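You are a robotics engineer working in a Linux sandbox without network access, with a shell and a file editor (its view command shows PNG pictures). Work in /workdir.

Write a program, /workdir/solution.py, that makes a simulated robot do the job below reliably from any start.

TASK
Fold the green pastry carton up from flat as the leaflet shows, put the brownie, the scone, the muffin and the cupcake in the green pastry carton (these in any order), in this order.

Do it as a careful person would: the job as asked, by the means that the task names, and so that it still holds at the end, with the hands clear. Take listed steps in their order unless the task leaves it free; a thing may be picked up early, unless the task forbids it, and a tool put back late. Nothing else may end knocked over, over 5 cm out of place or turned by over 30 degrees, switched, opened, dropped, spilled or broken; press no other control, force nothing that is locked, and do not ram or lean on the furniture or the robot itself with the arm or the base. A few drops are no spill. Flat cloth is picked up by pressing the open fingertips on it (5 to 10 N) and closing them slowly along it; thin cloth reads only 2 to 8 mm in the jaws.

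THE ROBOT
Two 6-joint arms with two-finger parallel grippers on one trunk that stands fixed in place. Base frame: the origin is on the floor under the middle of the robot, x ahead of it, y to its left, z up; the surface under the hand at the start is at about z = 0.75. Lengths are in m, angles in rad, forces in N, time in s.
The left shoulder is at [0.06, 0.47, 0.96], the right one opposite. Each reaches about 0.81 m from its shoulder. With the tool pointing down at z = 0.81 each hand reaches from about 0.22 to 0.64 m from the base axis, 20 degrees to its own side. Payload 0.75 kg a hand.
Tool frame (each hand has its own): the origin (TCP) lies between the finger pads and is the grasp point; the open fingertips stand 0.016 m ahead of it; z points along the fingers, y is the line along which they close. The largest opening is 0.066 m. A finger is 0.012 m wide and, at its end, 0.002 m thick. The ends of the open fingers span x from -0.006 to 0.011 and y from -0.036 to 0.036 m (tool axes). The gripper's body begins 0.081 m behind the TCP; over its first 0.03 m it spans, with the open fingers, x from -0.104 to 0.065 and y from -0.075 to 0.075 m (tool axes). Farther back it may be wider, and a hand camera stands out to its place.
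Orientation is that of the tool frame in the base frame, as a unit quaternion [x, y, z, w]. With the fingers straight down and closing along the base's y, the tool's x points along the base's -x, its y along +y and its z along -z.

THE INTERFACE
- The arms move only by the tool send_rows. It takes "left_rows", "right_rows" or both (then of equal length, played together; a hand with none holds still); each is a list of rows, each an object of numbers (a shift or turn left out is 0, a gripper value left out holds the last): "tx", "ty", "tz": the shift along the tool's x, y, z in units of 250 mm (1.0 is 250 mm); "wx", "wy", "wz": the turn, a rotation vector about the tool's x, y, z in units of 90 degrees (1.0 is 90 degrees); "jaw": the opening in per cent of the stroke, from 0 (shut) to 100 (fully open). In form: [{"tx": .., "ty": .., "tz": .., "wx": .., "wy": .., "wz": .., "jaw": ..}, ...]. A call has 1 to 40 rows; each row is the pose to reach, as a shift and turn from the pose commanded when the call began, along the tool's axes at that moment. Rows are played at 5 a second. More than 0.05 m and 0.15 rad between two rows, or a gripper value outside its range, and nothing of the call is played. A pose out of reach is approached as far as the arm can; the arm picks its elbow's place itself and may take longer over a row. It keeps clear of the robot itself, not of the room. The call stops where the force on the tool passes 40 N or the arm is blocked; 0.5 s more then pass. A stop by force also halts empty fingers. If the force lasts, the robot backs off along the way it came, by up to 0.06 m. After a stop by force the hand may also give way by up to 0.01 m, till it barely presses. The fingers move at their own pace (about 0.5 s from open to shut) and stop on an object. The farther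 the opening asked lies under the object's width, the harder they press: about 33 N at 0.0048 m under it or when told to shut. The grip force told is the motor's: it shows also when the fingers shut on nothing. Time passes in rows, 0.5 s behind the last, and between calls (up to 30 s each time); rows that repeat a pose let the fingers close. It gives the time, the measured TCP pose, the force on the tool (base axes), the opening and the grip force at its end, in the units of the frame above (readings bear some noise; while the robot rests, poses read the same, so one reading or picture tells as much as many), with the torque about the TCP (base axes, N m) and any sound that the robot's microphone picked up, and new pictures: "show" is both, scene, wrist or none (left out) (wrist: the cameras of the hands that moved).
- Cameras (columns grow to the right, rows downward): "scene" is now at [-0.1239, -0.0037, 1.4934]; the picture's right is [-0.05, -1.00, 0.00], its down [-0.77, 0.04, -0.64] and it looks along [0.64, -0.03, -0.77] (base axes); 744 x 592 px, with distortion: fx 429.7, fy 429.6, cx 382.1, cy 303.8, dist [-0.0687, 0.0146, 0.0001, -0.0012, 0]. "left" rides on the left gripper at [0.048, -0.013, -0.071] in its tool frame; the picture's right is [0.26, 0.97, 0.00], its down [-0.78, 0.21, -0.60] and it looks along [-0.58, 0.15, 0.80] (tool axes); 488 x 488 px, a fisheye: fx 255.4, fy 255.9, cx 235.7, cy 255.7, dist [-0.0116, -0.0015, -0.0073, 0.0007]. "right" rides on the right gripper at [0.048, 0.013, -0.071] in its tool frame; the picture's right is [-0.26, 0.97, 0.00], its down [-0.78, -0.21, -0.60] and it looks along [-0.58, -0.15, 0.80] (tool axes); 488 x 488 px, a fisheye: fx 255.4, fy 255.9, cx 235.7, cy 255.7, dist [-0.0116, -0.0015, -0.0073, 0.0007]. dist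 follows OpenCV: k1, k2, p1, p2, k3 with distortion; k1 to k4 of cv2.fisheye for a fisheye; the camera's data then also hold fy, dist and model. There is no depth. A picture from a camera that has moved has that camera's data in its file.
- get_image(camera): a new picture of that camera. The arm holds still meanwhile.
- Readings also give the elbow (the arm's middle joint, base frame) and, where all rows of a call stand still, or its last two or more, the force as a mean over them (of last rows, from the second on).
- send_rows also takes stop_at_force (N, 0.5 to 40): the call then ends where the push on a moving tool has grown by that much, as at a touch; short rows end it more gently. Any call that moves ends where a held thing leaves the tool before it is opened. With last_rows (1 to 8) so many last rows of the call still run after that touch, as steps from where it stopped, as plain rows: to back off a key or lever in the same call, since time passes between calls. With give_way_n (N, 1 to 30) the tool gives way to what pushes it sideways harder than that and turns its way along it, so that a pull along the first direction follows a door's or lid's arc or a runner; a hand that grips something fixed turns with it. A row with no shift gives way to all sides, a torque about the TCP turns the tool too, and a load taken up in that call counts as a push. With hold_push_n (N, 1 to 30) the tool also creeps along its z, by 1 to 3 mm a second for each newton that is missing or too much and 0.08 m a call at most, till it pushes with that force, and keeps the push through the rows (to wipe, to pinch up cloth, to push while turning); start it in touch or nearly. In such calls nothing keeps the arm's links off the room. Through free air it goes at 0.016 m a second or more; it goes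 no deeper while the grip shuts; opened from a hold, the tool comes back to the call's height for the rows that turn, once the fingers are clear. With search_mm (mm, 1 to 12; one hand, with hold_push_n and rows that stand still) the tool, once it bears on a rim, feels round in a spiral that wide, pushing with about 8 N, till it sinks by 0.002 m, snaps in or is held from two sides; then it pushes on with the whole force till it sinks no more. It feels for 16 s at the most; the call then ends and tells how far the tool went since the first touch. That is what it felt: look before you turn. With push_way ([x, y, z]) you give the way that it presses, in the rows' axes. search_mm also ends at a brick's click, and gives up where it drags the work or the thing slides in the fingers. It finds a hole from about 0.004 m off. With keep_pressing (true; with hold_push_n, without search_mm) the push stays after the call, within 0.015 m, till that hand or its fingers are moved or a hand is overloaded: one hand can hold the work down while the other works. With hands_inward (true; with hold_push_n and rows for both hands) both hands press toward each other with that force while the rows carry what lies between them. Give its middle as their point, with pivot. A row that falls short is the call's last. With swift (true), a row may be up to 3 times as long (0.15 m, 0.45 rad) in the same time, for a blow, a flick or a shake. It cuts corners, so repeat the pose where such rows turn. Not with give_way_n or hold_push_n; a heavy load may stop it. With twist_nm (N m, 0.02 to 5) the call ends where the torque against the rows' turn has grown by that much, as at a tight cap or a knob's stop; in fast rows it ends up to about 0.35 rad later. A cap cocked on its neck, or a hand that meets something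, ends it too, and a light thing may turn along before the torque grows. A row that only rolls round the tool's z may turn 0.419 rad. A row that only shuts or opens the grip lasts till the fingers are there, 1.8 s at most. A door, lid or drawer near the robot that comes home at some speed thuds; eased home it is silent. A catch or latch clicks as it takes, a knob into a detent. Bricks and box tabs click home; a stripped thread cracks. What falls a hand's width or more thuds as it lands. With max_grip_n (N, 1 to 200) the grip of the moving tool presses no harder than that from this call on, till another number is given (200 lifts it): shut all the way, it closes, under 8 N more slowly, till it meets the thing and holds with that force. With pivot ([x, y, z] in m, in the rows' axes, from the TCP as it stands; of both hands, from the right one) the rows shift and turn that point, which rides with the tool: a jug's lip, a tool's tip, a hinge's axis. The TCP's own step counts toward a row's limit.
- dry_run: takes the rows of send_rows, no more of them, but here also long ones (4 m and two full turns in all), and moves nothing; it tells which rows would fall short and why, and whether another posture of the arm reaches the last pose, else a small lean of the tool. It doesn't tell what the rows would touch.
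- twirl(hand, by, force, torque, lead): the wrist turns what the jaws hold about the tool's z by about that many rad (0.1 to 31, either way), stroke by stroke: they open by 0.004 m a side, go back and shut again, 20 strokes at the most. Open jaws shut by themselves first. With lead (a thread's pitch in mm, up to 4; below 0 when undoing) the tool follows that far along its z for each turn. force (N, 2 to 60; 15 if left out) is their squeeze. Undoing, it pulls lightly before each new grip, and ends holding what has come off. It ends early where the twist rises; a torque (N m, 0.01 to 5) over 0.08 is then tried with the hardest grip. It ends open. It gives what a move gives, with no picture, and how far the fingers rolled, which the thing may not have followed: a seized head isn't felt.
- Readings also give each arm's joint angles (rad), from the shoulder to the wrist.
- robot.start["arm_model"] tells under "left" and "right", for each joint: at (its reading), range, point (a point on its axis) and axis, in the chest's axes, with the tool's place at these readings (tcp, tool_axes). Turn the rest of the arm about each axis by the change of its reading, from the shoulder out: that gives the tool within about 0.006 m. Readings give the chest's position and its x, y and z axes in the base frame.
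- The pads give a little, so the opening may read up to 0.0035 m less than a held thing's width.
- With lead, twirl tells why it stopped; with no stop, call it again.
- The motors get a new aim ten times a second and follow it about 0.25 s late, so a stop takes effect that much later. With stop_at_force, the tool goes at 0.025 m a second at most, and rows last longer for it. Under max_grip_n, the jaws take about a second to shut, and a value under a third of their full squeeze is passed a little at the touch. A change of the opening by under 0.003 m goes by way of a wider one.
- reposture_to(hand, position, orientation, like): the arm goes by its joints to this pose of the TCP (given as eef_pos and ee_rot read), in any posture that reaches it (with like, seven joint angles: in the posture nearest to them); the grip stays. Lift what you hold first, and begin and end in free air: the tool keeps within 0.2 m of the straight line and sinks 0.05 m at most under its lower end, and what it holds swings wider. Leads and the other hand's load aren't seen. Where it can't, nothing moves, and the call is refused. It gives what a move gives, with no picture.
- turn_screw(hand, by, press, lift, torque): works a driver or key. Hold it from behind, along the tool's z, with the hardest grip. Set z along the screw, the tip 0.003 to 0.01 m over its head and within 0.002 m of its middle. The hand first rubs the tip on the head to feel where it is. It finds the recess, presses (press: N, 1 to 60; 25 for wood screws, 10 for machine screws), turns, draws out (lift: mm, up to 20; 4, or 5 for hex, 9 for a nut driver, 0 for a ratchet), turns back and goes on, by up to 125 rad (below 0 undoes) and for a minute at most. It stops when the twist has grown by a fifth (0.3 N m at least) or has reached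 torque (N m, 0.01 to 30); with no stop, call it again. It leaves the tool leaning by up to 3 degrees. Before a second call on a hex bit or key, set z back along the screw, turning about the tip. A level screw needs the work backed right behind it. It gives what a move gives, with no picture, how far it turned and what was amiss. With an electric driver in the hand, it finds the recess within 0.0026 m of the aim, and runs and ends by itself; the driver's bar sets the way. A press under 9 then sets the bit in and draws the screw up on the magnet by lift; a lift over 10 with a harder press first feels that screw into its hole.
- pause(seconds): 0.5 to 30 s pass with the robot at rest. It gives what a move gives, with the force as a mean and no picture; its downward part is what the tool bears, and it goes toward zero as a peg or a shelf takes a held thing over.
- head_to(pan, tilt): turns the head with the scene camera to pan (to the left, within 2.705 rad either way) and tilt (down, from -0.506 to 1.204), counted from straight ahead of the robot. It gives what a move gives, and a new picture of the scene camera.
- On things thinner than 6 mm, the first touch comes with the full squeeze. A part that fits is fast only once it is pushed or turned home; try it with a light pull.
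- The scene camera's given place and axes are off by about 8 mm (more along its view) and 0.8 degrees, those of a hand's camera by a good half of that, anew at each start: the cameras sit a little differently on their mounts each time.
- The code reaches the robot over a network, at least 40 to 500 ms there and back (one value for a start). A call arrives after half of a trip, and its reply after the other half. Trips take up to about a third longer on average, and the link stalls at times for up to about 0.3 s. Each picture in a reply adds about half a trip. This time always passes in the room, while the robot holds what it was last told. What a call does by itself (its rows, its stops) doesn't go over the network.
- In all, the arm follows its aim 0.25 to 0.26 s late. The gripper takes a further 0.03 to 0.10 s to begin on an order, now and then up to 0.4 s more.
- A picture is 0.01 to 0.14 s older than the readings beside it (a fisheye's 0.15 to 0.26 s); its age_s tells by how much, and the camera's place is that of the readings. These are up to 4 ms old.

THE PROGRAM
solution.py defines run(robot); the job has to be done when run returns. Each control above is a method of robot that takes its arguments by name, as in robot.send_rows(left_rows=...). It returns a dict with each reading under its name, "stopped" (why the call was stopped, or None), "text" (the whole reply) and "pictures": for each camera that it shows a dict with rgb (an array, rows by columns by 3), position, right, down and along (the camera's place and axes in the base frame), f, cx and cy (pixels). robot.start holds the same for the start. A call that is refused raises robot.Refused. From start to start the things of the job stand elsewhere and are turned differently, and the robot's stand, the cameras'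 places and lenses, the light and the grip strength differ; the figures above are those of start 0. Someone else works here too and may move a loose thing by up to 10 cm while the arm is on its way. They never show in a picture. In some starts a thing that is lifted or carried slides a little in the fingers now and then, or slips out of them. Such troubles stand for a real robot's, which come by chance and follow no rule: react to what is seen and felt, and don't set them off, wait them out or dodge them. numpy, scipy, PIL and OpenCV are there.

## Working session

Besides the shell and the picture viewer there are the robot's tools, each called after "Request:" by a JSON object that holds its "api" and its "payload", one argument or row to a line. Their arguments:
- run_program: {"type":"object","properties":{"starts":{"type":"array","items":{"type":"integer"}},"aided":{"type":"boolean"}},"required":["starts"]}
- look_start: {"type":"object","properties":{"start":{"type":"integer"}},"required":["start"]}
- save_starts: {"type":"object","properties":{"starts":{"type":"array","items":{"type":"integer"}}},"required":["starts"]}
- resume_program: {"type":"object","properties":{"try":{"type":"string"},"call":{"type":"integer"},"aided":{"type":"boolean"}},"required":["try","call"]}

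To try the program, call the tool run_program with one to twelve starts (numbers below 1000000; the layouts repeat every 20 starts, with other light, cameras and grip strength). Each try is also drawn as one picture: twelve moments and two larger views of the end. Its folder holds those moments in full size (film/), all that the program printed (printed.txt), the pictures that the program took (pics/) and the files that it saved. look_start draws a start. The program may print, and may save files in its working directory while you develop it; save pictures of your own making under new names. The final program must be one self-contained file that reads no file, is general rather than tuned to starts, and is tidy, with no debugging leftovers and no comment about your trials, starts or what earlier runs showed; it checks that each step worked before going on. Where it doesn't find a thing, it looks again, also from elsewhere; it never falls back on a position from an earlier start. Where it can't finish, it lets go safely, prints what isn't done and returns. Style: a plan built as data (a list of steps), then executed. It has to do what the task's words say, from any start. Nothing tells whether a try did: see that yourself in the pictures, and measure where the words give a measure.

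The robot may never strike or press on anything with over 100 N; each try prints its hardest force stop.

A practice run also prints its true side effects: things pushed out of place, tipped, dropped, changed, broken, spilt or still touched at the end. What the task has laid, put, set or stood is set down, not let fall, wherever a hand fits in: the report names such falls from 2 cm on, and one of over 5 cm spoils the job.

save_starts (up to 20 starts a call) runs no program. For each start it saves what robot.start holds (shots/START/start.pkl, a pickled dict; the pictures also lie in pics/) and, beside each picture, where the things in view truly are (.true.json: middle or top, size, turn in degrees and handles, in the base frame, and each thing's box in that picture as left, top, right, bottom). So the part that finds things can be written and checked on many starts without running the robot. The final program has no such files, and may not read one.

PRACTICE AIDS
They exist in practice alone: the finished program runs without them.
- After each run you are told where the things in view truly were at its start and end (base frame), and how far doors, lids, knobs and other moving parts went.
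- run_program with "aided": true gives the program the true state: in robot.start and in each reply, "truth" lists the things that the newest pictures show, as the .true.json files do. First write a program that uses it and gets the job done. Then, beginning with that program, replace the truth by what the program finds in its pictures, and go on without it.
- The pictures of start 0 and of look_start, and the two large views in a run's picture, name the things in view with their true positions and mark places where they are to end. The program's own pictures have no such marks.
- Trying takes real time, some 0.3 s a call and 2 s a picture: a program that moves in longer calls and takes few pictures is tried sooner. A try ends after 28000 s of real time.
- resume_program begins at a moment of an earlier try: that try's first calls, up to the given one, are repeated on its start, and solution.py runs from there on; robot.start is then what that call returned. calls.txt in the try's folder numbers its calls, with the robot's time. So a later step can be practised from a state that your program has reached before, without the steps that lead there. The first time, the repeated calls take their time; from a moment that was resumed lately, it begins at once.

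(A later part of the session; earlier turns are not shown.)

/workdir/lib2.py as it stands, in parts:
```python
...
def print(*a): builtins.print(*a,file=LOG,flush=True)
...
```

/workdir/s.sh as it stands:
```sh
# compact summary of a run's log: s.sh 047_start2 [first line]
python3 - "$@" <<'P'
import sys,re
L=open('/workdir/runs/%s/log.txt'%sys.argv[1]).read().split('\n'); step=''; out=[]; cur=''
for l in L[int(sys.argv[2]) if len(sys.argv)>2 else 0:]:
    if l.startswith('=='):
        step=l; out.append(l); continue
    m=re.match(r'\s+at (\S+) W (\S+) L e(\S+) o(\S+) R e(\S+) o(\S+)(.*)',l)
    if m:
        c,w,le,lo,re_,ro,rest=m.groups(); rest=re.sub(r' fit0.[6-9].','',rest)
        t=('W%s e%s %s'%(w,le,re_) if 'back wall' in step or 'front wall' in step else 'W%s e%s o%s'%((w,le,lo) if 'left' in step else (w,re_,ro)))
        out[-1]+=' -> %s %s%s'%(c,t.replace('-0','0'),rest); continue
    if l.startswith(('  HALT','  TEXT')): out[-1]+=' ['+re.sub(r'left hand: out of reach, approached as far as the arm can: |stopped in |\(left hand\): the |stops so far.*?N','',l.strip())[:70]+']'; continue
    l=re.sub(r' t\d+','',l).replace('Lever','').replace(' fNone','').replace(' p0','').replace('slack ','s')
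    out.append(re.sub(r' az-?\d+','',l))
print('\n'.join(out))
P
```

```bash
cd /workdir; cat src/[a-p]_*.py > solution.py; for s in 311 331 351 371; do echo "--- $s"; sh s.sh 071_start$s; done
```

```text
--- 311
== find the flat carton #0 t0 real 0
 #13 calibrate left [ 0.  -0.3  0.4  0.2 -0.1 -2.3] [ 2.1 -0.2  4.9] at [313.1 278.3 -23.7]
  shares 62 68 62 60 57 57 67 55 66 61
  cal [ 0.  -0.3  0.4  0.2 -0.1 -2.3] [ 2.1 -0.2  4.9] carton 313.1 278.3 -23.7 true 314.0 276.6 -22.9 room 439 524 44 -2
== raise the back wall #13 t31 real 48 -> 314,279,-24 W0/0 e-1/0 0/0
 #14 Drag(282,279,-24 ) s57 -> 282,277,-23 W0/0 e1/1 1/0
 #18 (77,98 gap5 a1 r40) s-9 -> 283,279,-23 W0/0 e2/1 1/0
 #25 (77,98 gap5 a2 r40 p-14) s3 -> 286,271,-18 W0/0 e14/1 1/0
 #32 (77,98 gap5 a14 r40 p-14) s12 -> 290,266,-15 W0/0 e25/1 1/0
 #40 Drag(278,266,-15 ) s54 -> 278,265,-15 W0/0 e24/1 1/0
 #44 (61,119 gap21 a13 r35 p14) s10 -> 270,269,-16 W16/0 e28/1 0/0
 #52 Drag(302,269,-16 ) s35 [HALT row 7 force on the tool passed i] -> 275,266,-16 W17/0 e27/1 1/0
 #59 Drag(303,266,-16 ) s40 -> 304,262,-15 W15/0 e25/1 0/0
 #63 (61,0 gap21 a15 r37 p14) s12 -> 292,265,-15 W26/0 e30/1 0/0
 #71 Drag(304,265,-15 ) s54 -> 307,262,-14 W25/0 e26/1 0/0
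 #75 (61,0 gap24 a25 r37) s1 -> 286,270,-13 W28/0 e32/1 0/0
 #83 Drag(302,270,-13 ) s52 -> 305,268,-13 W28/0 e26/1 0/0
 #87 (61,0 gap25 a28 r37 p14) s15 -> 301,269,-13 W47/0 e31/1 1/0
 #95 Carry(309,269,0 1) s30 -> 257,274,-12 W42/0 e28/1 1/0 fit0.55 -> 257,275,-12 W41/0 e32/1 1/0
 #101 Drag(309,275,-12 ) s24 -> 307,269,-12 W40/0 e33/1 1/-2
 #105 (61,0 gap30 a40 r34 f140) s1 -> 298,272,-10 W56/0 e27/1 -1/-2
 #114 Carry(314,272,0 1) s37 -> 309,267,-1 W58/0 e26/1 -1/2
 #119 (61,0 gap40 a58 r34 f156) s12 -> 288,264,3 W65/0 e13/1 -1/4
 #128 Carry(320,264,0 1) s54 -> 317,262,0 W64/0 e14/1 -1/1
 #133 (61,0 gap43 a64 r34 f162) s16 -> 308,263,1 W78/0 e-4/1 -1/0
 #142 (61,0 gap45 a78 r34 f163) s6 -> 302,262,1 W83/0 e-4/1 -4/1
FAILED Unfinished('the flap does not stay up')
end #150 real 696

--- 331
== find the flat carton #0 t0 real 0
 #13 calibrate left [ 0.  -0.1  0.   0.3  0.2 -3.3] [-7.5 -1.3  6.5] at [314.3 276.9 -22.5]
  shares 57 66 61 57 57 58 66 52 66 61
  cal [ 0.  -0.1  0.   0.3  0.2 -3.3] [-7.5 -1.3  6.5] carton 314.3 276.9 -22.5 true 314.0 276.6 -22.9 room 440 527 31 -0
== raise the back wall #13 t32 real 48 -> 315,277,-22 W0/0 e-1/0 1/-1 fit0.59
 #14 Drag(287,277,-22 ) s58 -> 285,276,-22 W0/0 e0/1 1/-1
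 #18 (77,98 gap5 a0 r40 p-14) s5 -> 288,269,-18 W0/0 e4/1 1/-1 fit0.59 E+1+1=16
 #25 (77,98 gap5 a4 r40 p-14) s13 -> 294,257,-11 W0/0 e21/1 0/-1
 #33 Drag(278,257,-11 ) s57 -> 278,260,-11 W0/0 e22/1 1/-1
 #37 (61,120 gap21 a12 r35 p14) s16 -> 278,263,-11 W19/0 e19/1 1/-1
 #45 Drag(302,263,-11 ) s43 -> 306,262,-11 W17/0 e20/1 1/-1
 #49 (61,0 gap22 a17 r37) s6 -> 305,263,-11 W34/0 e19/1 0/-1
 #57 (61,0 gap27 a34 r34 f135) s4 -> 298,265,-9 W60/0 e20/1 0/-1
 #66 Carry(318,265,0 1) s41 -> 312,257,-0 W60/0 e20/1 0/2
 #71 (61,0 gap41 a60 r34 f158) s13 -> 303,257,1 W74/0 e-2/1 0/1
 #80 Carry(323,257,0 1) s47 -> 321,253,-0 W74/0 e-2/1 0/0
 #85 (61,0 gap45 a74 r34 f162) s18 -> 314,253,-1 W82/0 e-3/1 -9/1
 #93 (61,0 gap45 a82 r34 f164) s9 -> 306,255,-1 W85/0 e-4/1 -8/1
end #101 real 486

--- 351
== find the flat carton #0 t0 real 0
 #13 calibrate left [ 0.  -0.1  0.1  0.1  0.1 -2.2] [3.  2.1 5.5] at [313.6 276.9 -23.4]
  shares 71 77 63 63 63 62 62 57 73 61
  cal [ 0.  -0.1  0.1  0.1  0.1 -2.2] [3.  2.1 5.5] carton 313.6 276.9 -23.4 true 314.0 276.6 -22.9 room 444 523 43 -1
== raise the back wall #13 t32 real 47 -> 315,277,-23 W0/0 e0/2 0/-1
 #14 Drag(287,277,-23 ) s57 -> 285,276,-23 W0/0 e1/2 1/-1 O+1=0
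 #18 (77,98 gap5 a1 r40) s-7 -> 289,264,-18 W0/0 e17/1 1/-1
 #25 Drag(281,264,-18 ) s53 -> 280,263,-18 W0/0 e16/1 1/-1
 #29 (61,121 gap21 a9 r35 p14) s6 -> 275,268,-18 W14/0 e16/1 1/-1
 #37 Drag(307,268,-18 ) s39 [HALT row 12 force on the tool passed] -> 304,264,-18 W11/0 e18/1 2/-1
 #44 (61,0 gap21 a11 r37 p14) s12 -> 302,265,-18 W34/0 e21/2 1/0
 #53 Drag(318,265,-18 ) s57 -> 319,263,-19 W34/0 e22/2 1/0
 #57 (61,0 gap27 a34 r34 f135 p14) s8 -> 298,269,-19 W52/0 e17/2 0/0
 #65 Carry(314,269,0 1) s42 -> 305,264,1 W53/0 e18/2 0/0
 #70 (61,0 gap36 a53 r34 f152) s12 -> 301,264,1 W73/0 e-1/2 0/0
 #79 Carry(325,264,0 1) s52 -> 322,262,0 W73/0 e-1/2 0/1
 #84 (61,0 gap45 a73 r34 f162) s20 -> 317,263,0 W81/0 e-6/2 -10/0
 #92 (61,0 gap45 a81 r34 f164) s13 -> 309,261,-0 W84/0 e-6/2 -11/0
end #100 real 470

--- 371
== find the flat carton #0 t0 real 0
 #13 calibrate left [ 0.  -0.1 -0.2  0.3  0.3 -3. ] [-0.7  0.4  4. ] at [315.8 276.  -23.2]
  shares 72 76 73 64 68 62 65 57 70 67
  cal [ 0.  -0.1 -0.2  0.3  0.3 -3. ] [-0.7  0.4  4. ] carton 315.8 276.0 -23.2 true 314.0 276.6 -22.9 room 446 526 38 1
== raise the back wall #13 t31 real 47 -> 316,277,-23 W0/0 e1/2 0/0
 #14 Drag(292,277,-23 ) s58 -> 292,273,-23 W0/0 e1/2 1/0
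 #18 (77,98 gap5 a1 r40 p-14) s1 -> 292,268,-20 W0/0 e7/2 1/0 E+1+1=16
 #25 (77,98 gap5 a7 r40 p-14) s9 [HALT row 2 force on the tool passed i] -> 297,258,-15 W0/0 e21/1 0/3 E+1+1=29
 #36 Drag(285,258,-15 ) s57 -> 281,256,-15 W0/0 e29/1 1/3
 #40 (61,119 gap21 a15 r35 p14) s12 -> 281,260,-15 W16/0 e28/1 1/3
 #48 Drag(305,260,-15 ) s44 -> 309,258,-15 W14/0 e28/1 1/3
 #52 (61,0 gap21 a14 r37 p14) s14 -> 305,258,-15 W33/0 e29/1 0/3
 #60 Drag(313,258,-15 ) s59 -> 317,257,-15 W34/0 e28/1 0/-4
 #64 (61,0 gap27 a34 r34 f134 p14) s11 -> 302,259,-14 W54/0 e28/1 0/-4
 #73 Carry(318,259,0 1) s40 -> 314,253,-0 W54/0 e28/1 0/0
 #78 (61,0 gap37 a54 r34 f153) s17 -> 299,253,1 W64/0 e12/1 -1/1
 #87 Carry(323,253,0 1) s50 -> 318,250,-0 W64/0 e13/1 -1/0
 #92 (61,0 gap44 a64 r34 f162) s14 -> 312,250,0 W80/0 e-4/1 -5/0
 #101 (61,0 gap45 a80 r34 f164) s7 -> 307,250,-0 W84/0 e-3/1 -6/0
 #109 (61,0 gap45 a84 r34 f165) s2 -> 300,250,-0 W87/0 e-4/1 -12/1
end #118 real 534
```

```bash
cd /workdir; cat > t34.py <<'E'
import re,glob
rows=[]
for f in sorted(glob.glob('runs/06[3-7]_*/log.txt')+glob.glob('runs/071_*/log.txt')):
    su=None; last=None; stroke=None
    for l in open(f):
        if l.startswith('=='): su=0 if 'raise the back wall' in l else 1 if 'raise the front wall' in l else None; stroke=None
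        if su is None: continue
        m=re.search(r'Lever\(-?61,0 .* a(\d+) r\d+ f(\d+)',l)
        if m: stroke=int(m[2])
        m=re.match(r'\s+at (\S+) W (\S+) L e(\S+) o\S+ R e(\S+) o',l)
        if m:
            now=(int(m[2].split('/')[su]),max(int(m[3].split('/')[su]),int(m[4].split('/')[su])))
            if stroke and last: rows.append((last[1],last[0],now[0],now[1],su,f[5:-8]))
            last=now; stroke=None
for lo,hi in ((31,45),(45,68)):
    print('wall',lo,hi); print('  '.join('e%d:%d>%d(e%d)%s'%(*r[:4],'bf'[r[4]]) for r in sorted(rows) if lo<=r[1]<hi and r[0]>8))
E
python3 t34.py; sed -n 1,50p src/c_carton.py; sed -n '/^class EarSweep/,/^class RollOver/p' src/f_strokes.py; cat src/xr.py; ls *.sh
```

```text
wall 31 45
e15:31>60(e7)b  e15:35>59(e14)b  e16:32>62(e12)b  e16:33>55(e16)b  e16:34>61(e11)b  e16:34>62(e5)b  e16:34>63(e11)f  e16:34>64(e11)f  e16:35>62(e11)b  e17:34>62(e10)b  e17:34>62(e11)f  e17:34>63(e10)f  e17:35>63(e12)b  e17:43>52(e17)f  e18:33>62(e11)b  e18:34>56(e19)b  e19:32>49(e21)b  e19:34>47(e19)f  e19:34>50(e19)b  e19:34>60(e20)b  e19:34>61(e14)f  e19:35>61(e9)b  e19:35>62(e11)f  e19:41>68(e9)b  e20:34>57(e18)f  e20:34>63(e11)f  e20:36>62(e12)f  e20:36>64(e11)f  e20:38>63(e12)f  e20:42>62(e12)f  e21:32>62(e8)b  e22:34>52(e17)b  e22:36>61(e19)f  e24:35>61(e13)f  e25:34>61(e12)f  e26:32>59(e22)f  e28:34>54(e28)b  e33:40>56(e27)b  e36:39>59(e29)b
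wall 45 68
e9:61>81(e-5)b  e9:62>78(e-9)b  e10:62>79(e-4)b  e10:62>79(e-3)b  e10:63>80(e-7)f  e10:64>80(e-3)b  e10:64>81(e-5)f  e11:61>81(e-2)b  e11:62>78(e-7)f  e11:62>81(e-14)b  e11:62>81(e-10)f  e11:62>81(e-3)b  e11:63>83(e-12)f  e11:64>80(e-5)f  e12:61>80(e-4)f  e12:62>77(e-3)b  e12:62>78(e-3)f  e12:62>80(e-5)f  e12:63>80(e5)f  e12:63>83(e-13)f  e13:61>82(e-10)f  e13:64>80(e-4)b  e14:59>74(e0)b  e14:61>61(e14)f  e14:61>77(e-3)f  e14:64>78(e-1)b  e17:52>73(e0)f  e17:55>72(e-1)b  e18:45>70(e7)b  e18:48>71(e8)f  e18:53>73(e0)b  e18:57>74(e-1)f  e19:56>72(e1)b  e19:61>80(e-2)f  e20:60>74(e0)b  e21:50>71(e9)b  e21:51>64(e10)b  e22:59>76(e-4)f  e26:58>65(e13)b  e28:54>64(e12)b  e30:59>75(e10)b

# ------------------------------------------------------------ carton model
# Carton frame: u toward the back wall, v toward the left end, z up from the table.

CARD = 1.5
WALL_HINGE, EAR_HINGE, OUTER_HINGE = 61.0, 98.5, 100.8
WALL, OUTER, TOP, INNER = 42.2, 42.2, 4.6, 40.7
BACK, FRONT, LEFT, RIGHT = 1, -1, 1, -1

# A panel's outline runs counter-clockwise, as (along its hinge, away from it).
# Each side of it is a fold, a plain edge, or a cut edge that shows the card's tan flutes.
Panel = namedtuple("Panel", "parent origin along out outline sides")


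def trapezium(root, tip, length):
    return [(-root, 0), (root, 0), (tip, length), (-tip, length)]


def carton_panels():
    panels = {}
    for su in (BACK, FRONT):
        panels["wall", su] = Panel(None, vec(su * WALL_HINGE, 0, CARD / 2), -su * EY, su * EX,
                                   trapezium(EAR_HINGE, EAR_HINGE, WALL - 0.5), "ffcf")
        for sv in (LEFT, RIGHT):
            way = -su * sv
            outline = [(-way * h, s) for h, s in ((2.2, 0), (41, 0), (38, 33.5), (24.5, 57.2), (6.8, 57.2), (1.8, 53))]
            panels["ear", su, sv] = Panel(
                ("wall", su), vec(way * EAR_HINGE, 0, 0), -way * EY, way * EX,
                outline if way < 0 else [outline[1], outline[0]] + outline[:1:-1], "fccccc")
    for sv in (LEFT, RIGHT):
        panels["outer", sv] = Panel(None, vec(0, sv * OUTER_HINGE, CARD / 2), sv * EX, sv * EY,
                                    trapezium(61.7, 61.7, OUTER), "fpfp")
        panels["top", sv] = Panel(("outer", sv), vec(0, OUTER, 0), EX, EY, trapezium(59, 59, TOP), "fpfp")
        panels["inner", sv] = Panel(("top", sv), vec(0, TOP, 0), EX, EY, trapezium(59, 56, INNER), "fpcp")
    return panels


PANELS = carton_panels()
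HINGE = {name: index for index, name in enumerate(PANELS)}
FINISHED = vec(*[89 if name[0] == "wall" else 90 for name in PANELS])
SLOTS = [[(su * a, sv * b) for a, b in ((19.5, 94.1), (19.5, 98.2), (45.2, 98.2), (45.2, 94.1))][::su * sv]
         for su in (1, -1) for sv in (1, -1)]


def panel_poses(angles):
    """Origin and axes (along, out, inner side) of each panel, for an array of sets of hinge angles."""
    angles = np.atleast_2d(angles) * DEG
    poses = {None: (np.zeros((len(angles), 3)), np.broadcast_to(np.eye(3), (len(angles), 3, 3)))}
    for (name, panel), angle in zip(PANELS.items(), angles.T):
        origin, axes = poses[panel.parent]
class EarSweep(Stroke):
    """Swings B round the anchor, from outside an ear to well past its folded place."""

    # (inward from the long wall, outward from the ear's hinge)
    ANCHOR = (12, -37)
    PATH = ((-37, 3), (-24, 14), (-11, 21), (2, 22), (14, 18), (22, 8), (25, -4), (22, -14), (18, -20), (15, -23))
    ROLL, PUSH = 10, 16

    def __init__(self, su, sv):
        self.anchor, *path = [vec(su * (WALL_HINGE - n), sv * (EAR_HINGE + out), 0.5)
                              for n, out in (self.ANCHOR, *self.PATH)]
        spans = np.array(path) - self.anchor
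        azimuths = np.unwrap(np.arctan2(spans[:, 1], spans[:, 0])) / DEG
        self.keys = list(zip(azimuths, np.linalg.norm(spans, axis=1) / cos(self.ROLL)))
        middle = (azimuths[0] + azimuths[-1]) / 2
        self.twist = tool_yaw(middle) - middle

    def way(self, azimuth, width, push=0.0, lift=0.0):
        return straddle(self.anchor + UP * lift, azimuth, azimuth + self.twist, width, self.ROLL, None, push)

    def envelope(self):
        return [self.way(*key) for key in self.keys] + [self.way(*self.keys[0], lift=SAFE)]

    def run(self):
        first = self.keys[0]
        self.approach(self.way(*first, lift=50))
        sweep = [self.way(*key, self.PUSH) for key in small_steps(self.keys, (6, 3.4))]
        self.play([self.way(*first, lift=z) for z in (39, 27, 15, 5, 0.5)]
                  + [self.way(*first, self.PUSH * k) for k in (0.5, 1, 1)] + sweep[:len(sweep) // 2])
        self.play(sweep[len(sweep) // 2:] + sweep[-1:], grip=8)
        back = [self.way(*key, 9) for key in small_steps(self.keys[:3:-1], (8, 5))]
        self.leave(back + [self.way(*self.keys[4], 3), self.way(*self.keys[4], lift=2.5)])


@dataclass
class Drag(Stroke):
    """Slides the flat blank with both fingertips pressed on its floor. It cannot be turned that way."""

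    target: Frame

    GIVE = 10  # of the arm, before the card moves

    def way(self, place, push=0.0):
        return straddle(place - 30 * EY, 90, 0, 60, 0, None, push, 0.5)

    def envelope(self):
        return [self.way(UP)]

    def run(self):
        shift = self.carton.from_base(self.target.origin)
        length = min(80, np.linalg.norm(shift) + self.GIVE)
        shift *= length / (np.linalg.norm(shift) + 0.1)
        start = vec(np.clip(275 - self.carton.x, -shift[0] / 8, 38), 0, 1)
        end = start + shift
        self.approach(self.way(start + 8 * UP))
        slide = [self.way(start + shift * k, 12) for k in np.linspace(0, 1, 2 + int(length / 7))]
        self.leave([self.way(start + 3 * UP), self.way(start, 6)] + slide
                   + [slide[-1], self.way(end, 6), self.way(end + 3 * UP)])


@dataclass
class Carry(Stroke):
    """Clamps a long wall, which also stands it upright, and slides the carton to a target frame."""

    target: Frame
    su: int
    angle: float

    def envelope(self):
        lean = max(0, WALL * cos(self.angle))
        return [Way(vec(self.su * (WALL_HINGE + lean / 2), 0, z), turn(UP, -90) @ DOWN, 24 + lean) for z in (24, SAFE)]

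    def run(self):
        aside, axes, wide = self.envelope()[0][:3]
        clamp = vec(self.su * WALL_HINGE, 0, 24)
        self.approach(Way(aside + 28 * UP, axes, wide))
        closing = [Way(aside + (clamp - aside) * k, axes, wide * (1 - k)) for k in (0, 0.3, 0.6, 1, 1, 1)]
        ways = [Way(aside + UP * z, axes, wide) for z in (18, 8)] + closing
        shift, yaw = self.carton.from_base(self.target.origin), wrap(self.target.yaw - self.carton.yaw)
        for k in np.linspace(0, 1, 2 + int(max(np.linalg.norm(shift) / 12, abs(yaw) / 4))):
            ways.append(Way(turn(UP, yaw * k) @ clamp + shift * k + 0.5 * UP, turn(UP, yaw * k) @ axes, 0))
        self.play(ways + ways[-1:], grip=FULL_GRIP)
        self.carton = self.target
        self.leave(jaws_later(closing[3::-1]) + closing[:1])


@dataclass
class RollOver(Stroke):
STATE='gASVFh8AAAAAAAB9lCiMBWNhbGxzlE3NAYwGY2FydG9ulEdAdDxT3RhIIUdAXTQawwBRwEe/711VGYVw6IeUjAZhbmdsZXOUfZQojAR3YWxslEsBhpRHQFY5mZmZmZqMA2VhcpRLAUsBh5RHQFZgAAAAAABoCEsBSv////+HlEdAVmAAAAAAAGgGSv////+GlEdAVkAAAAAAAGgISv////9LAYeUR0BWYAAAAAAAaAhK/////0r/////h5RHQFZgAAAAAACMBW91dGVylEsBhpRHQFZTMzMzMzOMA3RvcJRLAYaUR0BWOZmZmZmajAVpbm5lcpRLAYaUR0BWhmZmZmZmaA5K/////4aUR0BWUzMzMzMzaBBK/////4aUR0BWAAAAAAAAaBJK/////4aUR0BW0zMzMzMzdYwEcm9vbZQojBZudW1weS5fY29yZS5tdWx0aWFycmF5lIwGc2NhbGFylJOUjAVudW1weZSMBWR0eXBllJOUjAJmOJSJiIeUUpQoSwOMATyUTk5OSv////9K/////0sAdJRiQwhXiIc0PUB8QJSGlFKUaBpoIEMIloiKjmPge0CUhpRSlGgaaCBDCKrd1cVxfl/AlIaUUpRoGmggQwjAnrtPdPYiQJSGlFKUdJSMB2xhdGNoZWSUj5QoSwFK/////5CMBGFybXOUfZQojARsZWZ0lH2UKIwHb2Zmc2V0c5RoGIwMX3JlY29uc3RydWN0lJOUaBuMB25kYXJyYXmUk5RLAIWUQwFilIeUUpQoSwFLBoWUaB2MAmY4lImIh5RSlChLA2ghTk5OSv////9K/////0sAdJRiiUMw983sfPMxtj4u9QxT2vp2vyB7rmPTTIU/5U+xmoJfpD/luSSAK/inv37bzIpVD6Q/lHSUYowDdGlwlGg4aDpLAIWUaDyHlFKUKEsBSwOFlGhCiUMYAAAAAAAACEAAAAAAAAAAAH3bM4T/ITBAlHSUYowFbW91bnSUaDhoOksAhZRoPIeUUpQoSwFLBoWUaEKJQzB1GAKJ6dQMwCgC932Jd+2/mOCvAYCrBMAy7eTs0YeCP7Vd9p+MJnM/Gyha0SRXWT+UdJRijARiaWFzlGg4aDpLAIWUaDyHlFKUKEsBSwaFlGhCiUMwOWuv6hT3Zr+eJRE4NnGFP8ype1VtV2w//eSASwTZcz/PUHiS1WREPyhXtB4KVly/lHSUYowFZHJpZnSUaDhoOksAhZRoPIeUUpQoSwFLBoWUaB2MAmY4lImIh5RSlChLA2ghTk5OSv////9K/////0sAdJRiiUMwAAAAAAAA8L8AAAAAAADwvwAAAAAAAPA/C/7/////778AAAAAAADwPwAAAAAAAPC/lHSUYowDYWltlGg4aDpLAIWUaDyHlFKUKEsBSwaFlGhiiUMwvnYTVdTn8L/G3tg/V1DjP6JOCDaHjvQ/5E+xmoJfpL/6cSBiZrn0Px1AlZ8bMgXAlHSUYowDamF3lEdAWQAAAAAAAIwHY29tbWFuZJRoOGg6SwCFlGg8h5RSlChLAUsDhZR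oYolDGMMyUhptZ3JAaRywoPLOQEBaj50xrq+LQJR0lGJoOGg6SwCFlGg8h5RSlChLAUsDSwOGlGhiiUNIi/l+mjDRoT/Fbogdt+3vv0/rdIULLq2/oonPuML6779mCTQCLQeivwNFhgyPjXk/s29xApfbgL9mcz70zwytP83n536G8u+/lHSUYoaUdYwFcmlnaHSUfZQoaDZoOGg6SwCFlGg8h5RSlChLAUsGhZRoQolDMAAAAAAAAAAAAAAAAAAAAAAAAAAAAAAAAAAAAAAAAAAAAAAAAAAAAAAAAAAAAAAAAJR0lGJoRmg4aDpLAIWUaDyHlFKUKEsBSwOFlGhCiUMYAAAAAAAACEAAAAAAAAAAAAAAAAAAADBAlHSUYmhNaDhoOksAhZRoPIeUUpQoSwFLBoWUaEKJQzAAAAAAAAAAAAAAAAAAAAAAAAAAAAAAAAAAAAAAAAAAAAAAAAAAAAAAAAAAAAAAAACUdJRiaFRoOGg6SwCFlGg8h5RSlChLAUsGhZRoQolDMAAAAAAAAAAAAAAAAAAAAAAAAAAAAAAAAAAAAAAAAAAAAAAAAAAAAAAAAAAAAAAAAJR0lGJoW2g4aDpLAIWUaDyHlFKUKEsBSwaFlGhCiUMwAAAAAAAAAAAAAAAAAAAAAAAAAAAAAAAAAAAAAAAAAAAAAAAAAAAAAAAAAAAAAAAAlHSUYmhmaDhoOksAhZRoPIeUUpQoSwFLBoWUaEKJQzBF/foLri/Hv2IYwCc1y9C/YvrPOtZu/z+Drl8qRqhpPOZlqLftB/c/Rf36C64vx7+UdJRiaG1OaG5oOGg6SwCFlGg8h5RSlChLAUsDhZRoQolDGP//////z3RAAAAAAABAgMAAAAAAAAiQQJR0lGJoOGg6SwCFlGg8h5RSlChLAUsDSwOGlGhCiUNI////////778pbSow/2KCPEIxNmRjLpI8CQg1YnFta7wAAAAAAADwPxS1pN5/YH68e4u7aAl2k7zYhxzc1y97vAAAAAAAAPC/lHSUYoaUdXWMA21hcJRdlChHQHH2ZmZmZldHQF9MzMzMypxHQByJsayX232HlEdAcqA9NIeIV0dAYIDHHRURK0dAHzgfKFjzxIeUZYwFdHJ1dGiUfZQojAZjYXJ0b26UfZQojARuYW1llIwTZ3JlZW4gcGFzdHJ5IGNhcnRvbpSMBmNlbnRyZZRdlChHP9QIMSbpeNVHP7wo9cKPXClHP+gIMSbpeNVljARzaXpllF2UKEc/ybpeNT987kc/vztkWhysCEc/YGJN0vGp/GWMA3lhd5RHwFcAAAAAAACMBHRpbHSUSwCMCmZvb3RfdG9wX3qUXZQoRz/oAAAAAAAARz/oEGJN0vGqZXWMB2Jyb3duaWWUfZQoaLdowWi5XZQoRz/XO2RaHKwIR7/S8an752yLRz/oi0OVgQYlZWi7XZQoRz+mhysCDEm6Rz+mhysCDEm6Rz+an752yLQ5ZWi9R8BaQAAAAAAAaL5LAGi/XZQoRz/oIMSbpeNURz/o9cKPXCj2ZXWMDWNhcnRvbiBpbnNpZGWUfZQoaLeMGmdyZWVuIHBhc3RyeSBjYXJ0b24gaW5zaWRllIwDdG9wlF2UKEc/1Em6XjU/fUc/u+dsi0OVgUc/6BBiTdLxqmVou12UKEc/xLxqfvnbI0c/uJN0vGp++mVovUfAVwAAAAAAAHWMBXNjb25llH2UKGi3aMxouV2UKEc/0an752yLREe/0Yk3S8an8Ec/6KPXCj1wpGVou12UKEc/pwo9cKPXCkc/pwo9cKPXCkc/oGJN0vGp/GVovUfAV8AAAAAAAGi+SwBov12UKEc/6CDEm6XjVEc/6SbpeNT99GV1jAZtdWZmaW6UfZQoaLdo0Wi5XZQoRz/TItDlYEGJR7/H752yLQ5WRz/o1P3ztkWiZWi7XZQoRz+nCj1wo9cKRz+nCj1wo9cKRz+nCj1wo9cKZWi9R8BWgAAAAAAAaL5LAGi/XZQoRz/oIMSbpeNURz/pkWhysCDFZXWMB2N1cGNha2WUfZQoaLdo1mi5XZQoRz/YtDlYEGJOR7/KwIMSbpeNRz/o9cKPXCj2ZWi7XZQoRz+mBBiTdLxqRz+lgQYk3S8bRz+qHKwIMSbpZWi9R8BZAAAAAAAAaL5LAGi/XZQoRz/oIMSbpeNURz/pwo9cKPXDZXWMFWNhcnRvbiByaWdodCB3YWxsIHRvcJR9lChot4wiZ3JlZW4gcGFzdHJ5IGNhcnRvbiByaWdodCB3YWxsIHRvcJRouV2UKEc/09cKPXCj10c/hocrAgxJukc/6WBBiTdLx2WMBW1vdmVzlIwFdHVybnOUjARheGlzlF2UKEe/8AAAAAAAAEc/nrhR64UeuEcAAAAAAAAAAGWMBXB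pdm90lF2UKEc/09cKPXCj10c/gGJN0vGp/Ec/6WBBiTdLx2WMA25vd5RHQFYAAAAAAACMCXNodXRfb3BlbpRdlChHQFaAAAAAAABHAAAAAAAAAABldYwXY2FydG9uIHJpZ2h0IGlubmVyIHdhbGyUfZQoaLeMJGdyZWVuIHBhc3RyeSBjYXJ0b24gcmlnaHQgaW5uZXIgd2FsbJRouV2UKEc/09cKPXCj10c/jKwIMSbpeUc/6LxqfvnbI2WMB2hhbmRsZXOUXZRdlChHP9PXCj1wo9dHP4ysCDEm6XlHP+hR64UeuFJlYWjfjAV0dXJuc5Ro4V2UKEe/8AAAAAAAAEc/nrhR64UeuEcAAAAAAAAAAGVo412UKEc/09cKPXCj10c/ip++dsi0OUc/6WBBiTdLx2Vo5UdAVtMzMzMzM2jmXZQoR0BWgAAAAAAARwAAAAAAAAAAZXWMF2NhcnRvbiByaWdodCBvdXRlciB3YWxslH2UKGi3jCRncmVlbiBwYXN0cnkgY2FydG9uIHJpZ2h0IG91dGVyIHdhbGyUaLldlChHP9PXCj1wo9dHP4Jul41P3ztHP+i0OVgQYk5laN+MBXR1cm5zlGjhXZQoR7/wAAAAAAAARz+euFHrhR64RwAAAAAAAAAAZWjjXZQoRz/T1wo9cKPXRz+CbpeNT987Rz/oCDEm6XjVZWjlR0BWUzMzMzMzaOZdlChHQFaAAAAAAABHAAAAAAAAAABldYwWY2FydG9uIHJpZ2h0IGZyb250IGVhcpR9lChot4wjZ3JlZW4gcGFzdHJ5IGNhcnRvbiByaWdodCBmcm9udCBlYXKUaLldlChHP9GZmZmZmZpHP4iTdLxqfvpHP+isCDEm6XllaOxdlF2UKEc/0xJul41P30c/hocrAgxJukc/6ItDlYEGJWVhaN+MBXR1cm5zlGjhXZQoR7+UeuFHrhR7RwAAAAAAAAAARz/wAAAAAAAAZWjjXZQoRz/P3ztkWhysRz+Kn752yLQ5Rz/otDlYEGJOZWjlR0BWYAAAAAAAaOZdlChHQFaAAAAAAABHAAAAAAAAAABldYwVY2FydG9uIHJpZ2h0IGJhY2sgZWFylH2UKGi3jCJncmVlbiBwYXN0cnkgY2FydG9uIHJpZ2h0IGJhY2sgZWFylGi5XZQoRz/WFHrhR64URz+EeuFHrhR7Rz/orAgxJul5ZWjsXZRdlChHP9SbpeNT989HP4R64UeuFHtHP+iLQ5WBBiVlYWjfjAV0dXJuc5Ro4V2UKEe/lHrhR64Ue0cAAAAAAAAAAEe/8AAAAAAAAGVo412UKEc/1752yLQ5WEc/gm6XjU/fO0c/6LQ5WBBiTmVo5UdAVmAAAAAAAGjmXZQoR0BWgAAAAAAARwAAAAAAAAAAZXWMEWNhcnRvbiBmcm9udCB3YWxslH2UKGi3jB5ncmVlbiBwYXN0cnkgY2FydG9uIGZyb250IHdhbGyUaLldlChHP9AQYk3S8apHP7xqfvnbItFHP+i0OVgQYk5laN+MBXR1cm5zlGjhXZQoRz+euFHrhR64Rz/wAAAAAAAARwAAAAAAAAAAZWjjXZQoRz/QIMSbpeNURz+8an752yLRRz/oCDEm6XjVZWjlR0BWQAAAAAAAaOZdlChHQFaAAAAAAABHAAAAAAAAAABldYwQY2FydG9uIGJhY2sgd2FsbJR9lChot4wdZ3JlZW4gcGFzdHJ5IGNhcnRvbiBiYWNrIHdhbGyUaLldlChHP9fvnbItDlZHP7ul41P3ztlHP+i0OVgQYk5laN+MBXR1cm5zlGjhXZQoR7+euFHrhR64R7/wAAAAAAAARwAAAAAAAAAAZWjjXZQoRz/X752yLQ5WRz+7peNT987ZRz/oCDEm6XjVZWjlR0BWOZmZmZmaaOZdlChHQFaAAAAAAABHAAAAAAAAAABldYwUY2FydG9uIGxlZnQgd2FsbCB0b3CUfZQoaLeMIWdyZWVuIHBhc3RyeSBjYXJ0b24gbGVmdCB3YWxsIHRvcJRouV2UKEc/1DlYEGJN00c/yp++dsi0OUc/6WBBiTdLx2Vo34wFdHVybnOUaOFdlChHP/AAAAAAAABHv564UeuFHrhHAAAAAAAAAABlaONdlChHP9Q5WBBiTdNHP8sCDEm6XjVHP+lgQYk3S8dlaOVHQFY5mZmZmZpo5l2UKEdAVoAAAAAAAEcAAAAAAAAAAGV1jBZjYXJ0b24gbGVmdCBpbm5lciB3YWxslH2UKGi3jCNncmVlbiBwYXN0cnkgY2FydG9uIGxlZnQgaW5uZXIgd2FsbJRouV2UKEc/1Cj1wo9cKUc/yj1wo9cKPUc/6LxqfvnbI2Vo7F2UXZQoRz/UKPXCj1wpRz/KPXCj1wo9Rz/oUeu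FHrhSZWFo34wFdHVybnOUaOFdlChHP/AAAAAAAABHv564UeuFHrhHAAAAAAAAAABlaONdlChHP9Q5WBBiTdNHP8peNT987ZFHP+lgQYk3S8dlaOVHQFaGZmZmZmZo5l2UKEdAVoAAAAAAAEcAAAAAAAAAAGV1jBVjYXJ0b24gbGVmdCBmcm9udCBlYXKUfZQoaLeMImdyZWVuIHBhc3RyeSBjYXJ0b24gbGVmdCBmcm9udCBlYXKUaLldlChHP9H752yLQ5ZHP8rAgxJul41HP+isCDEm6XllaOxdlF2UKEc/02RaHKwIMUc/ysCDEm6XjUc/6ItDlYEGJWVhaN+MBXR1cm5zlGjhXZQoRz+UeuFHrhR7RwAAAAAAAAAAR7/wAAAAAAAAZWjjXZQoRz/QQYk3S8aoRz/K4UeuFHrhRz/otDlYEGJOZWjlR0BWYAAAAAAAaOZdlChHQFaAAAAAAABHAAAAAAAAAABldXWMBWtub3dulH2UKIwGY2FydG9ulGi2jAdicm93bmlllGjCjA1jYXJ0b24gaW5zaWRllGjHjAVzY29uZZRozYwGbXVmZmlulGjSjAdjdXBjYWtllGjXjBdjYXJ0b24gcmlnaHQgaW5uZXIgd2FsbJRo6YwVY2FydG9uIHJpZ2h0IHdhbGwgdG9wlGjcjBZjYXJ0b24gcmlnaHQgZnJvbnQgZWFylGj8jBdjYXJ0b24gcmlnaHQgb3V0ZXIgd2FsbJRo9IwVY2FydG9uIHJpZ2h0IGJhY2sgZWFylGoGAQAAjBFjYXJ0b24gZnJvbnQgd2FsbJRqEAEAAIwQY2FydG9uIGJhY2sgd2FsbJRqGAEAAIwVY2FydG9uIGxlZnQgZnJvbnQgZWFylGoyAQAAjBRjYXJ0b24gbGVmdCBiYWNrIGVhcpR9lCiMBG5hbWWUjCFncmVlbiBwYXN0cnkgY2FydG9uIGxlZnQgYmFjayBlYXKUjAZjZW50cmWUXZQoRz/WZmZmZmZmRz/KHKwIMSbpRz/otDlYEGJOZYwHaGFuZGxlc5RdlF2UKEc/1O2RaHKwIUc/yj1wo9cKPUc/6KPXCj1wpGVhjAVtb3Zlc5SMBXR1cm5zlIwEYXhpc5RdlChHP664UeuFHrhHAAAAAAAAAABHP/AAAAAAAABljAVwaXZvdJRdlChHP9ggxJul41RHP8n752yLQ5ZHP+i0OVgQYk5ljANub3eUR0BWYAAAAAAAjAlzaHV0X29wZW6UXZQoR0BWgAAAAAAARwAAAAAAAAAAZXWMDW9wZW4gY2FrZSBib3iUfZQojARuYW1llIwNb3BlbiBjYWtlIGJveJSMBmNlbnRyZZRdlChHP+DlYEGJN0xHP8o9cKPXCj1HP+kWhysCDEpljARzaXpllF2UKEc/wgxJul41P0c/wCDEm6XjVEc/sWhysCDEnGWMA3lhd5RHwFeAAAAAAACMBHRpbHSUSwCMCmZvb3RfdG9wX3qUXZQoRz/oAAAAAAAARz/qLQ5WBBiTZXWMCm9yZGVyIGNhcmSUfZQojARuYW1llIwKb3JkZXIgY2FyZJSMBmNlbnRyZZRdlChHP+AAAAAAAABHP6mZmZmZmZpHP+gAAAAAAABljARzaXpllF2UKEc/wEGJN0vGqEc/s3S8an7520c/UGJN0vGp/GWMA3lhd5RHwFYAAAAAAACMBHRpbHSUSwCMCmZvb3RfdG9wX3qUXZQoRz/oAAAAAAAARz/oCDEm6XjVZXWMBnNwb25nZZR9lCiMBG5hbWWUjAZzcG9uZ2WUjAZjZW50cmWUXZQoRz/g9cKPXCj2R7/UeuFHrhR7Rz/ogxJul41QZYwHY29ybmVyc5RdlChdlChHP+JmZmZmZmZHv9ZmZmZmZmZHP+jtkWhysCFlXZQoRz/iZmZmZmZmR7/Sj1wo9cKPRz/oGJN0vGp/ZV2UKEc/3wo9cKPXCke/0o9cKPXCj0c/6BiTdLxqf2VdlChHP98KPXCj1wpHv9ZmZmZmZmZHP+gYk3S8an9lZYwFdG9wX3qURz/pBiTdLxqgdYwKbWFya2VyIHBlbpR9lCiMBG5hbWWUaoIBAACMBmNlbnRyZZRdlChHP+D1wo9cKPZHv8wo9cKPXClHP+hJul41P31ljARzaXpllF2UKEc/wUeuFHrhSEc/lHrhR64Ue0c/km6XjU/fO2WMA3lhd5RHwAAAAAAAAACMBHRpbHSUSwCMCmZvb3RfdG9wX3qUXZQoRz/oAAAAAAAARz/ok3S8an76ZXWMDXN0ZWVsIHBsYXR0ZXKUfZQojARuYW1llIwNc3RlZWwgcGxhdHRlcpSMBmNlbnRyZZRdlChHP9UvGp++dslHv8752yLQ5WBHP+go9cKPXClljARzaXpllF2UKEc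/yFHrhR64Ukc/yFHrhR64Ukc/hHrhR64Ue2WMA3lhd5RHwFpAAAAAAACMBHRpbHSUSwCMCmZvb3RfdG9wX3qUXZQoRz/oAAAAAAAARz/oUeuFHrhSZXWMFmNhcnRvbiBsZWZ0IG91dGVyIHdhbGyUfZQojARuYW1llIwjZ3JlZW4gcGFzdHJ5IGNhcnRvbiBsZWZ0IG91dGVyIHdhbGyUjAZjZW50cmWUXZQoRz/UOVgQYk3TRz/LAgxJul41Rz/otDlYEGJOZYwFbW92ZXOUjAV0dXJuc5SMBGF4aXOUXZQoRz/wAAAAAAAAR7+euFHrhR64RwAAAAAAAAAAZYwFcGl2b3SUXZQoRz/UOVgQYk3TRz/K4UeuFHrhRz/oCDEm6XjVZYwDbm93lEdAVlMzMzMzM4wJc2h1dF9vcGVulF2UKEdAVoAAAAAAAEcAAAAAAAAAAGV1jAdpbmsgcGFklH2UKIwEbmFtZZSMB2luayBwYWSUjAZjZW50cmWUXZQoRz/f752yLQ5WR7+64UeuFHrhRz/oOVgQYk3TZYwEc2l6ZZRdlChHP7wo9cKPXClHP7Jul41P3ztHP4ysCDEm6XlljAN5YXeUR8BWgAAAAAAAjAR0aWx0lEsAjApmb290X3RvcF96lF2UKEc/6AAAAAAAAEc/6HKwIMSbpmV1jBVwYXN0cnkgY2FydG9uIGxlYWZsZXSUfZQoancBAACMFXBhc3RyeSBjYXJ0b24gbGVhZmxldJRqeQEAAF2UKEc/1XCj1wo9cUc/5OVgQYk3TEc/7EGJN0vGqGWMBHNpemWUXZQoRz/a4UeuFHrhRz/ItDlYEGJORz/Q9cKPXCj2ZYwDeWF3lEfAVgAAAAAAAIwEdGlsdJRLAIwKZm9vdF90b3BfepRdlChHP+gAAAAAAABHP/A9cKPXCj1ldYwWY2FydG9uIGxlZnQgaW5uZXIgd2FsbJRqKAEAAIwhbGVmdCBvcGVuIGNha2UgYm94IGxlZnQgZHVzdCBmbGFwlH2UKGp3AQAAjCFsZWZ0IG9wZW4gY2FrZSBib3ggbGVmdCBkdXN0IGZsYXCUankBAABdlChHP+STdLxqfvpHP+FocrAgxJxHP+m6XjU/fO5ljAVtb3Zlc5SMBXR1cm5zlIwEYXhpc5RdlChHP+uFHrhR64VHP6mZmZmZmZpHv+AAAAAAAABljAVwaXZvdJRdlChHP+RJul41P31HP+EOVgQYk3VHP+k3S8an755ljANub3eUR0BOzMzMzMzNjAlzaHV0X29wZW6UXZQoR0BWQAAAAAAARwAAAAAAAAAAZXWMFGNhcnRvbiBsZWZ0IHdhbGwgdG9wlGogAQAAjBZsZWZ0IG9wZW4gY2FrZSBib3ggbGlklH2UKGp3AQAAjBZsZWZ0IG9wZW4gY2FrZSBib3ggbGlklGp5AQAAXZQoRz/kan752yLRRz/d0vGp++dtRz/pLxqfvnbJZYwHaGFuZGxlc5RdlF2UKEc/5gxJul41P0c/3fO2RaHKwUc/6DlYEGJN02VhasMBAACMBXR1cm5zlGrFAQAAXZQoRz+pmZmZmZmaR7/wAAAAAAAARwAAAAAAAAAAZWrHAQAAXZQoRz/iwIMSbpeNRz/docrAgxJvRz/qLQ5WBBiTZWrJAQAAR8BeAAAAAAAAasoBAABdlChHQFaAAAAAAABHwDkAAAAAAABldXWMBnN0cm9rZZSMCFJvbGxPdmVylIwGam9pbnRzlGg4aDpLAIWUaDyHlFKUKEsBSwaFlGhiiUMwTDeJQWDl8L+wcmiR7XzjP6RwPQrXo/Q/Gy/dJAaBpb+4HoXrUbj0P8l2vp8aLwXAlHSUYowEc2lkZZRLAEr/////hpR1Lg=='
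def run(robot): go_on(robot,PLAN[-6:])
b.sh
build.sh
f.sh
g.sh
l.sh
res.sh
s.sh
```

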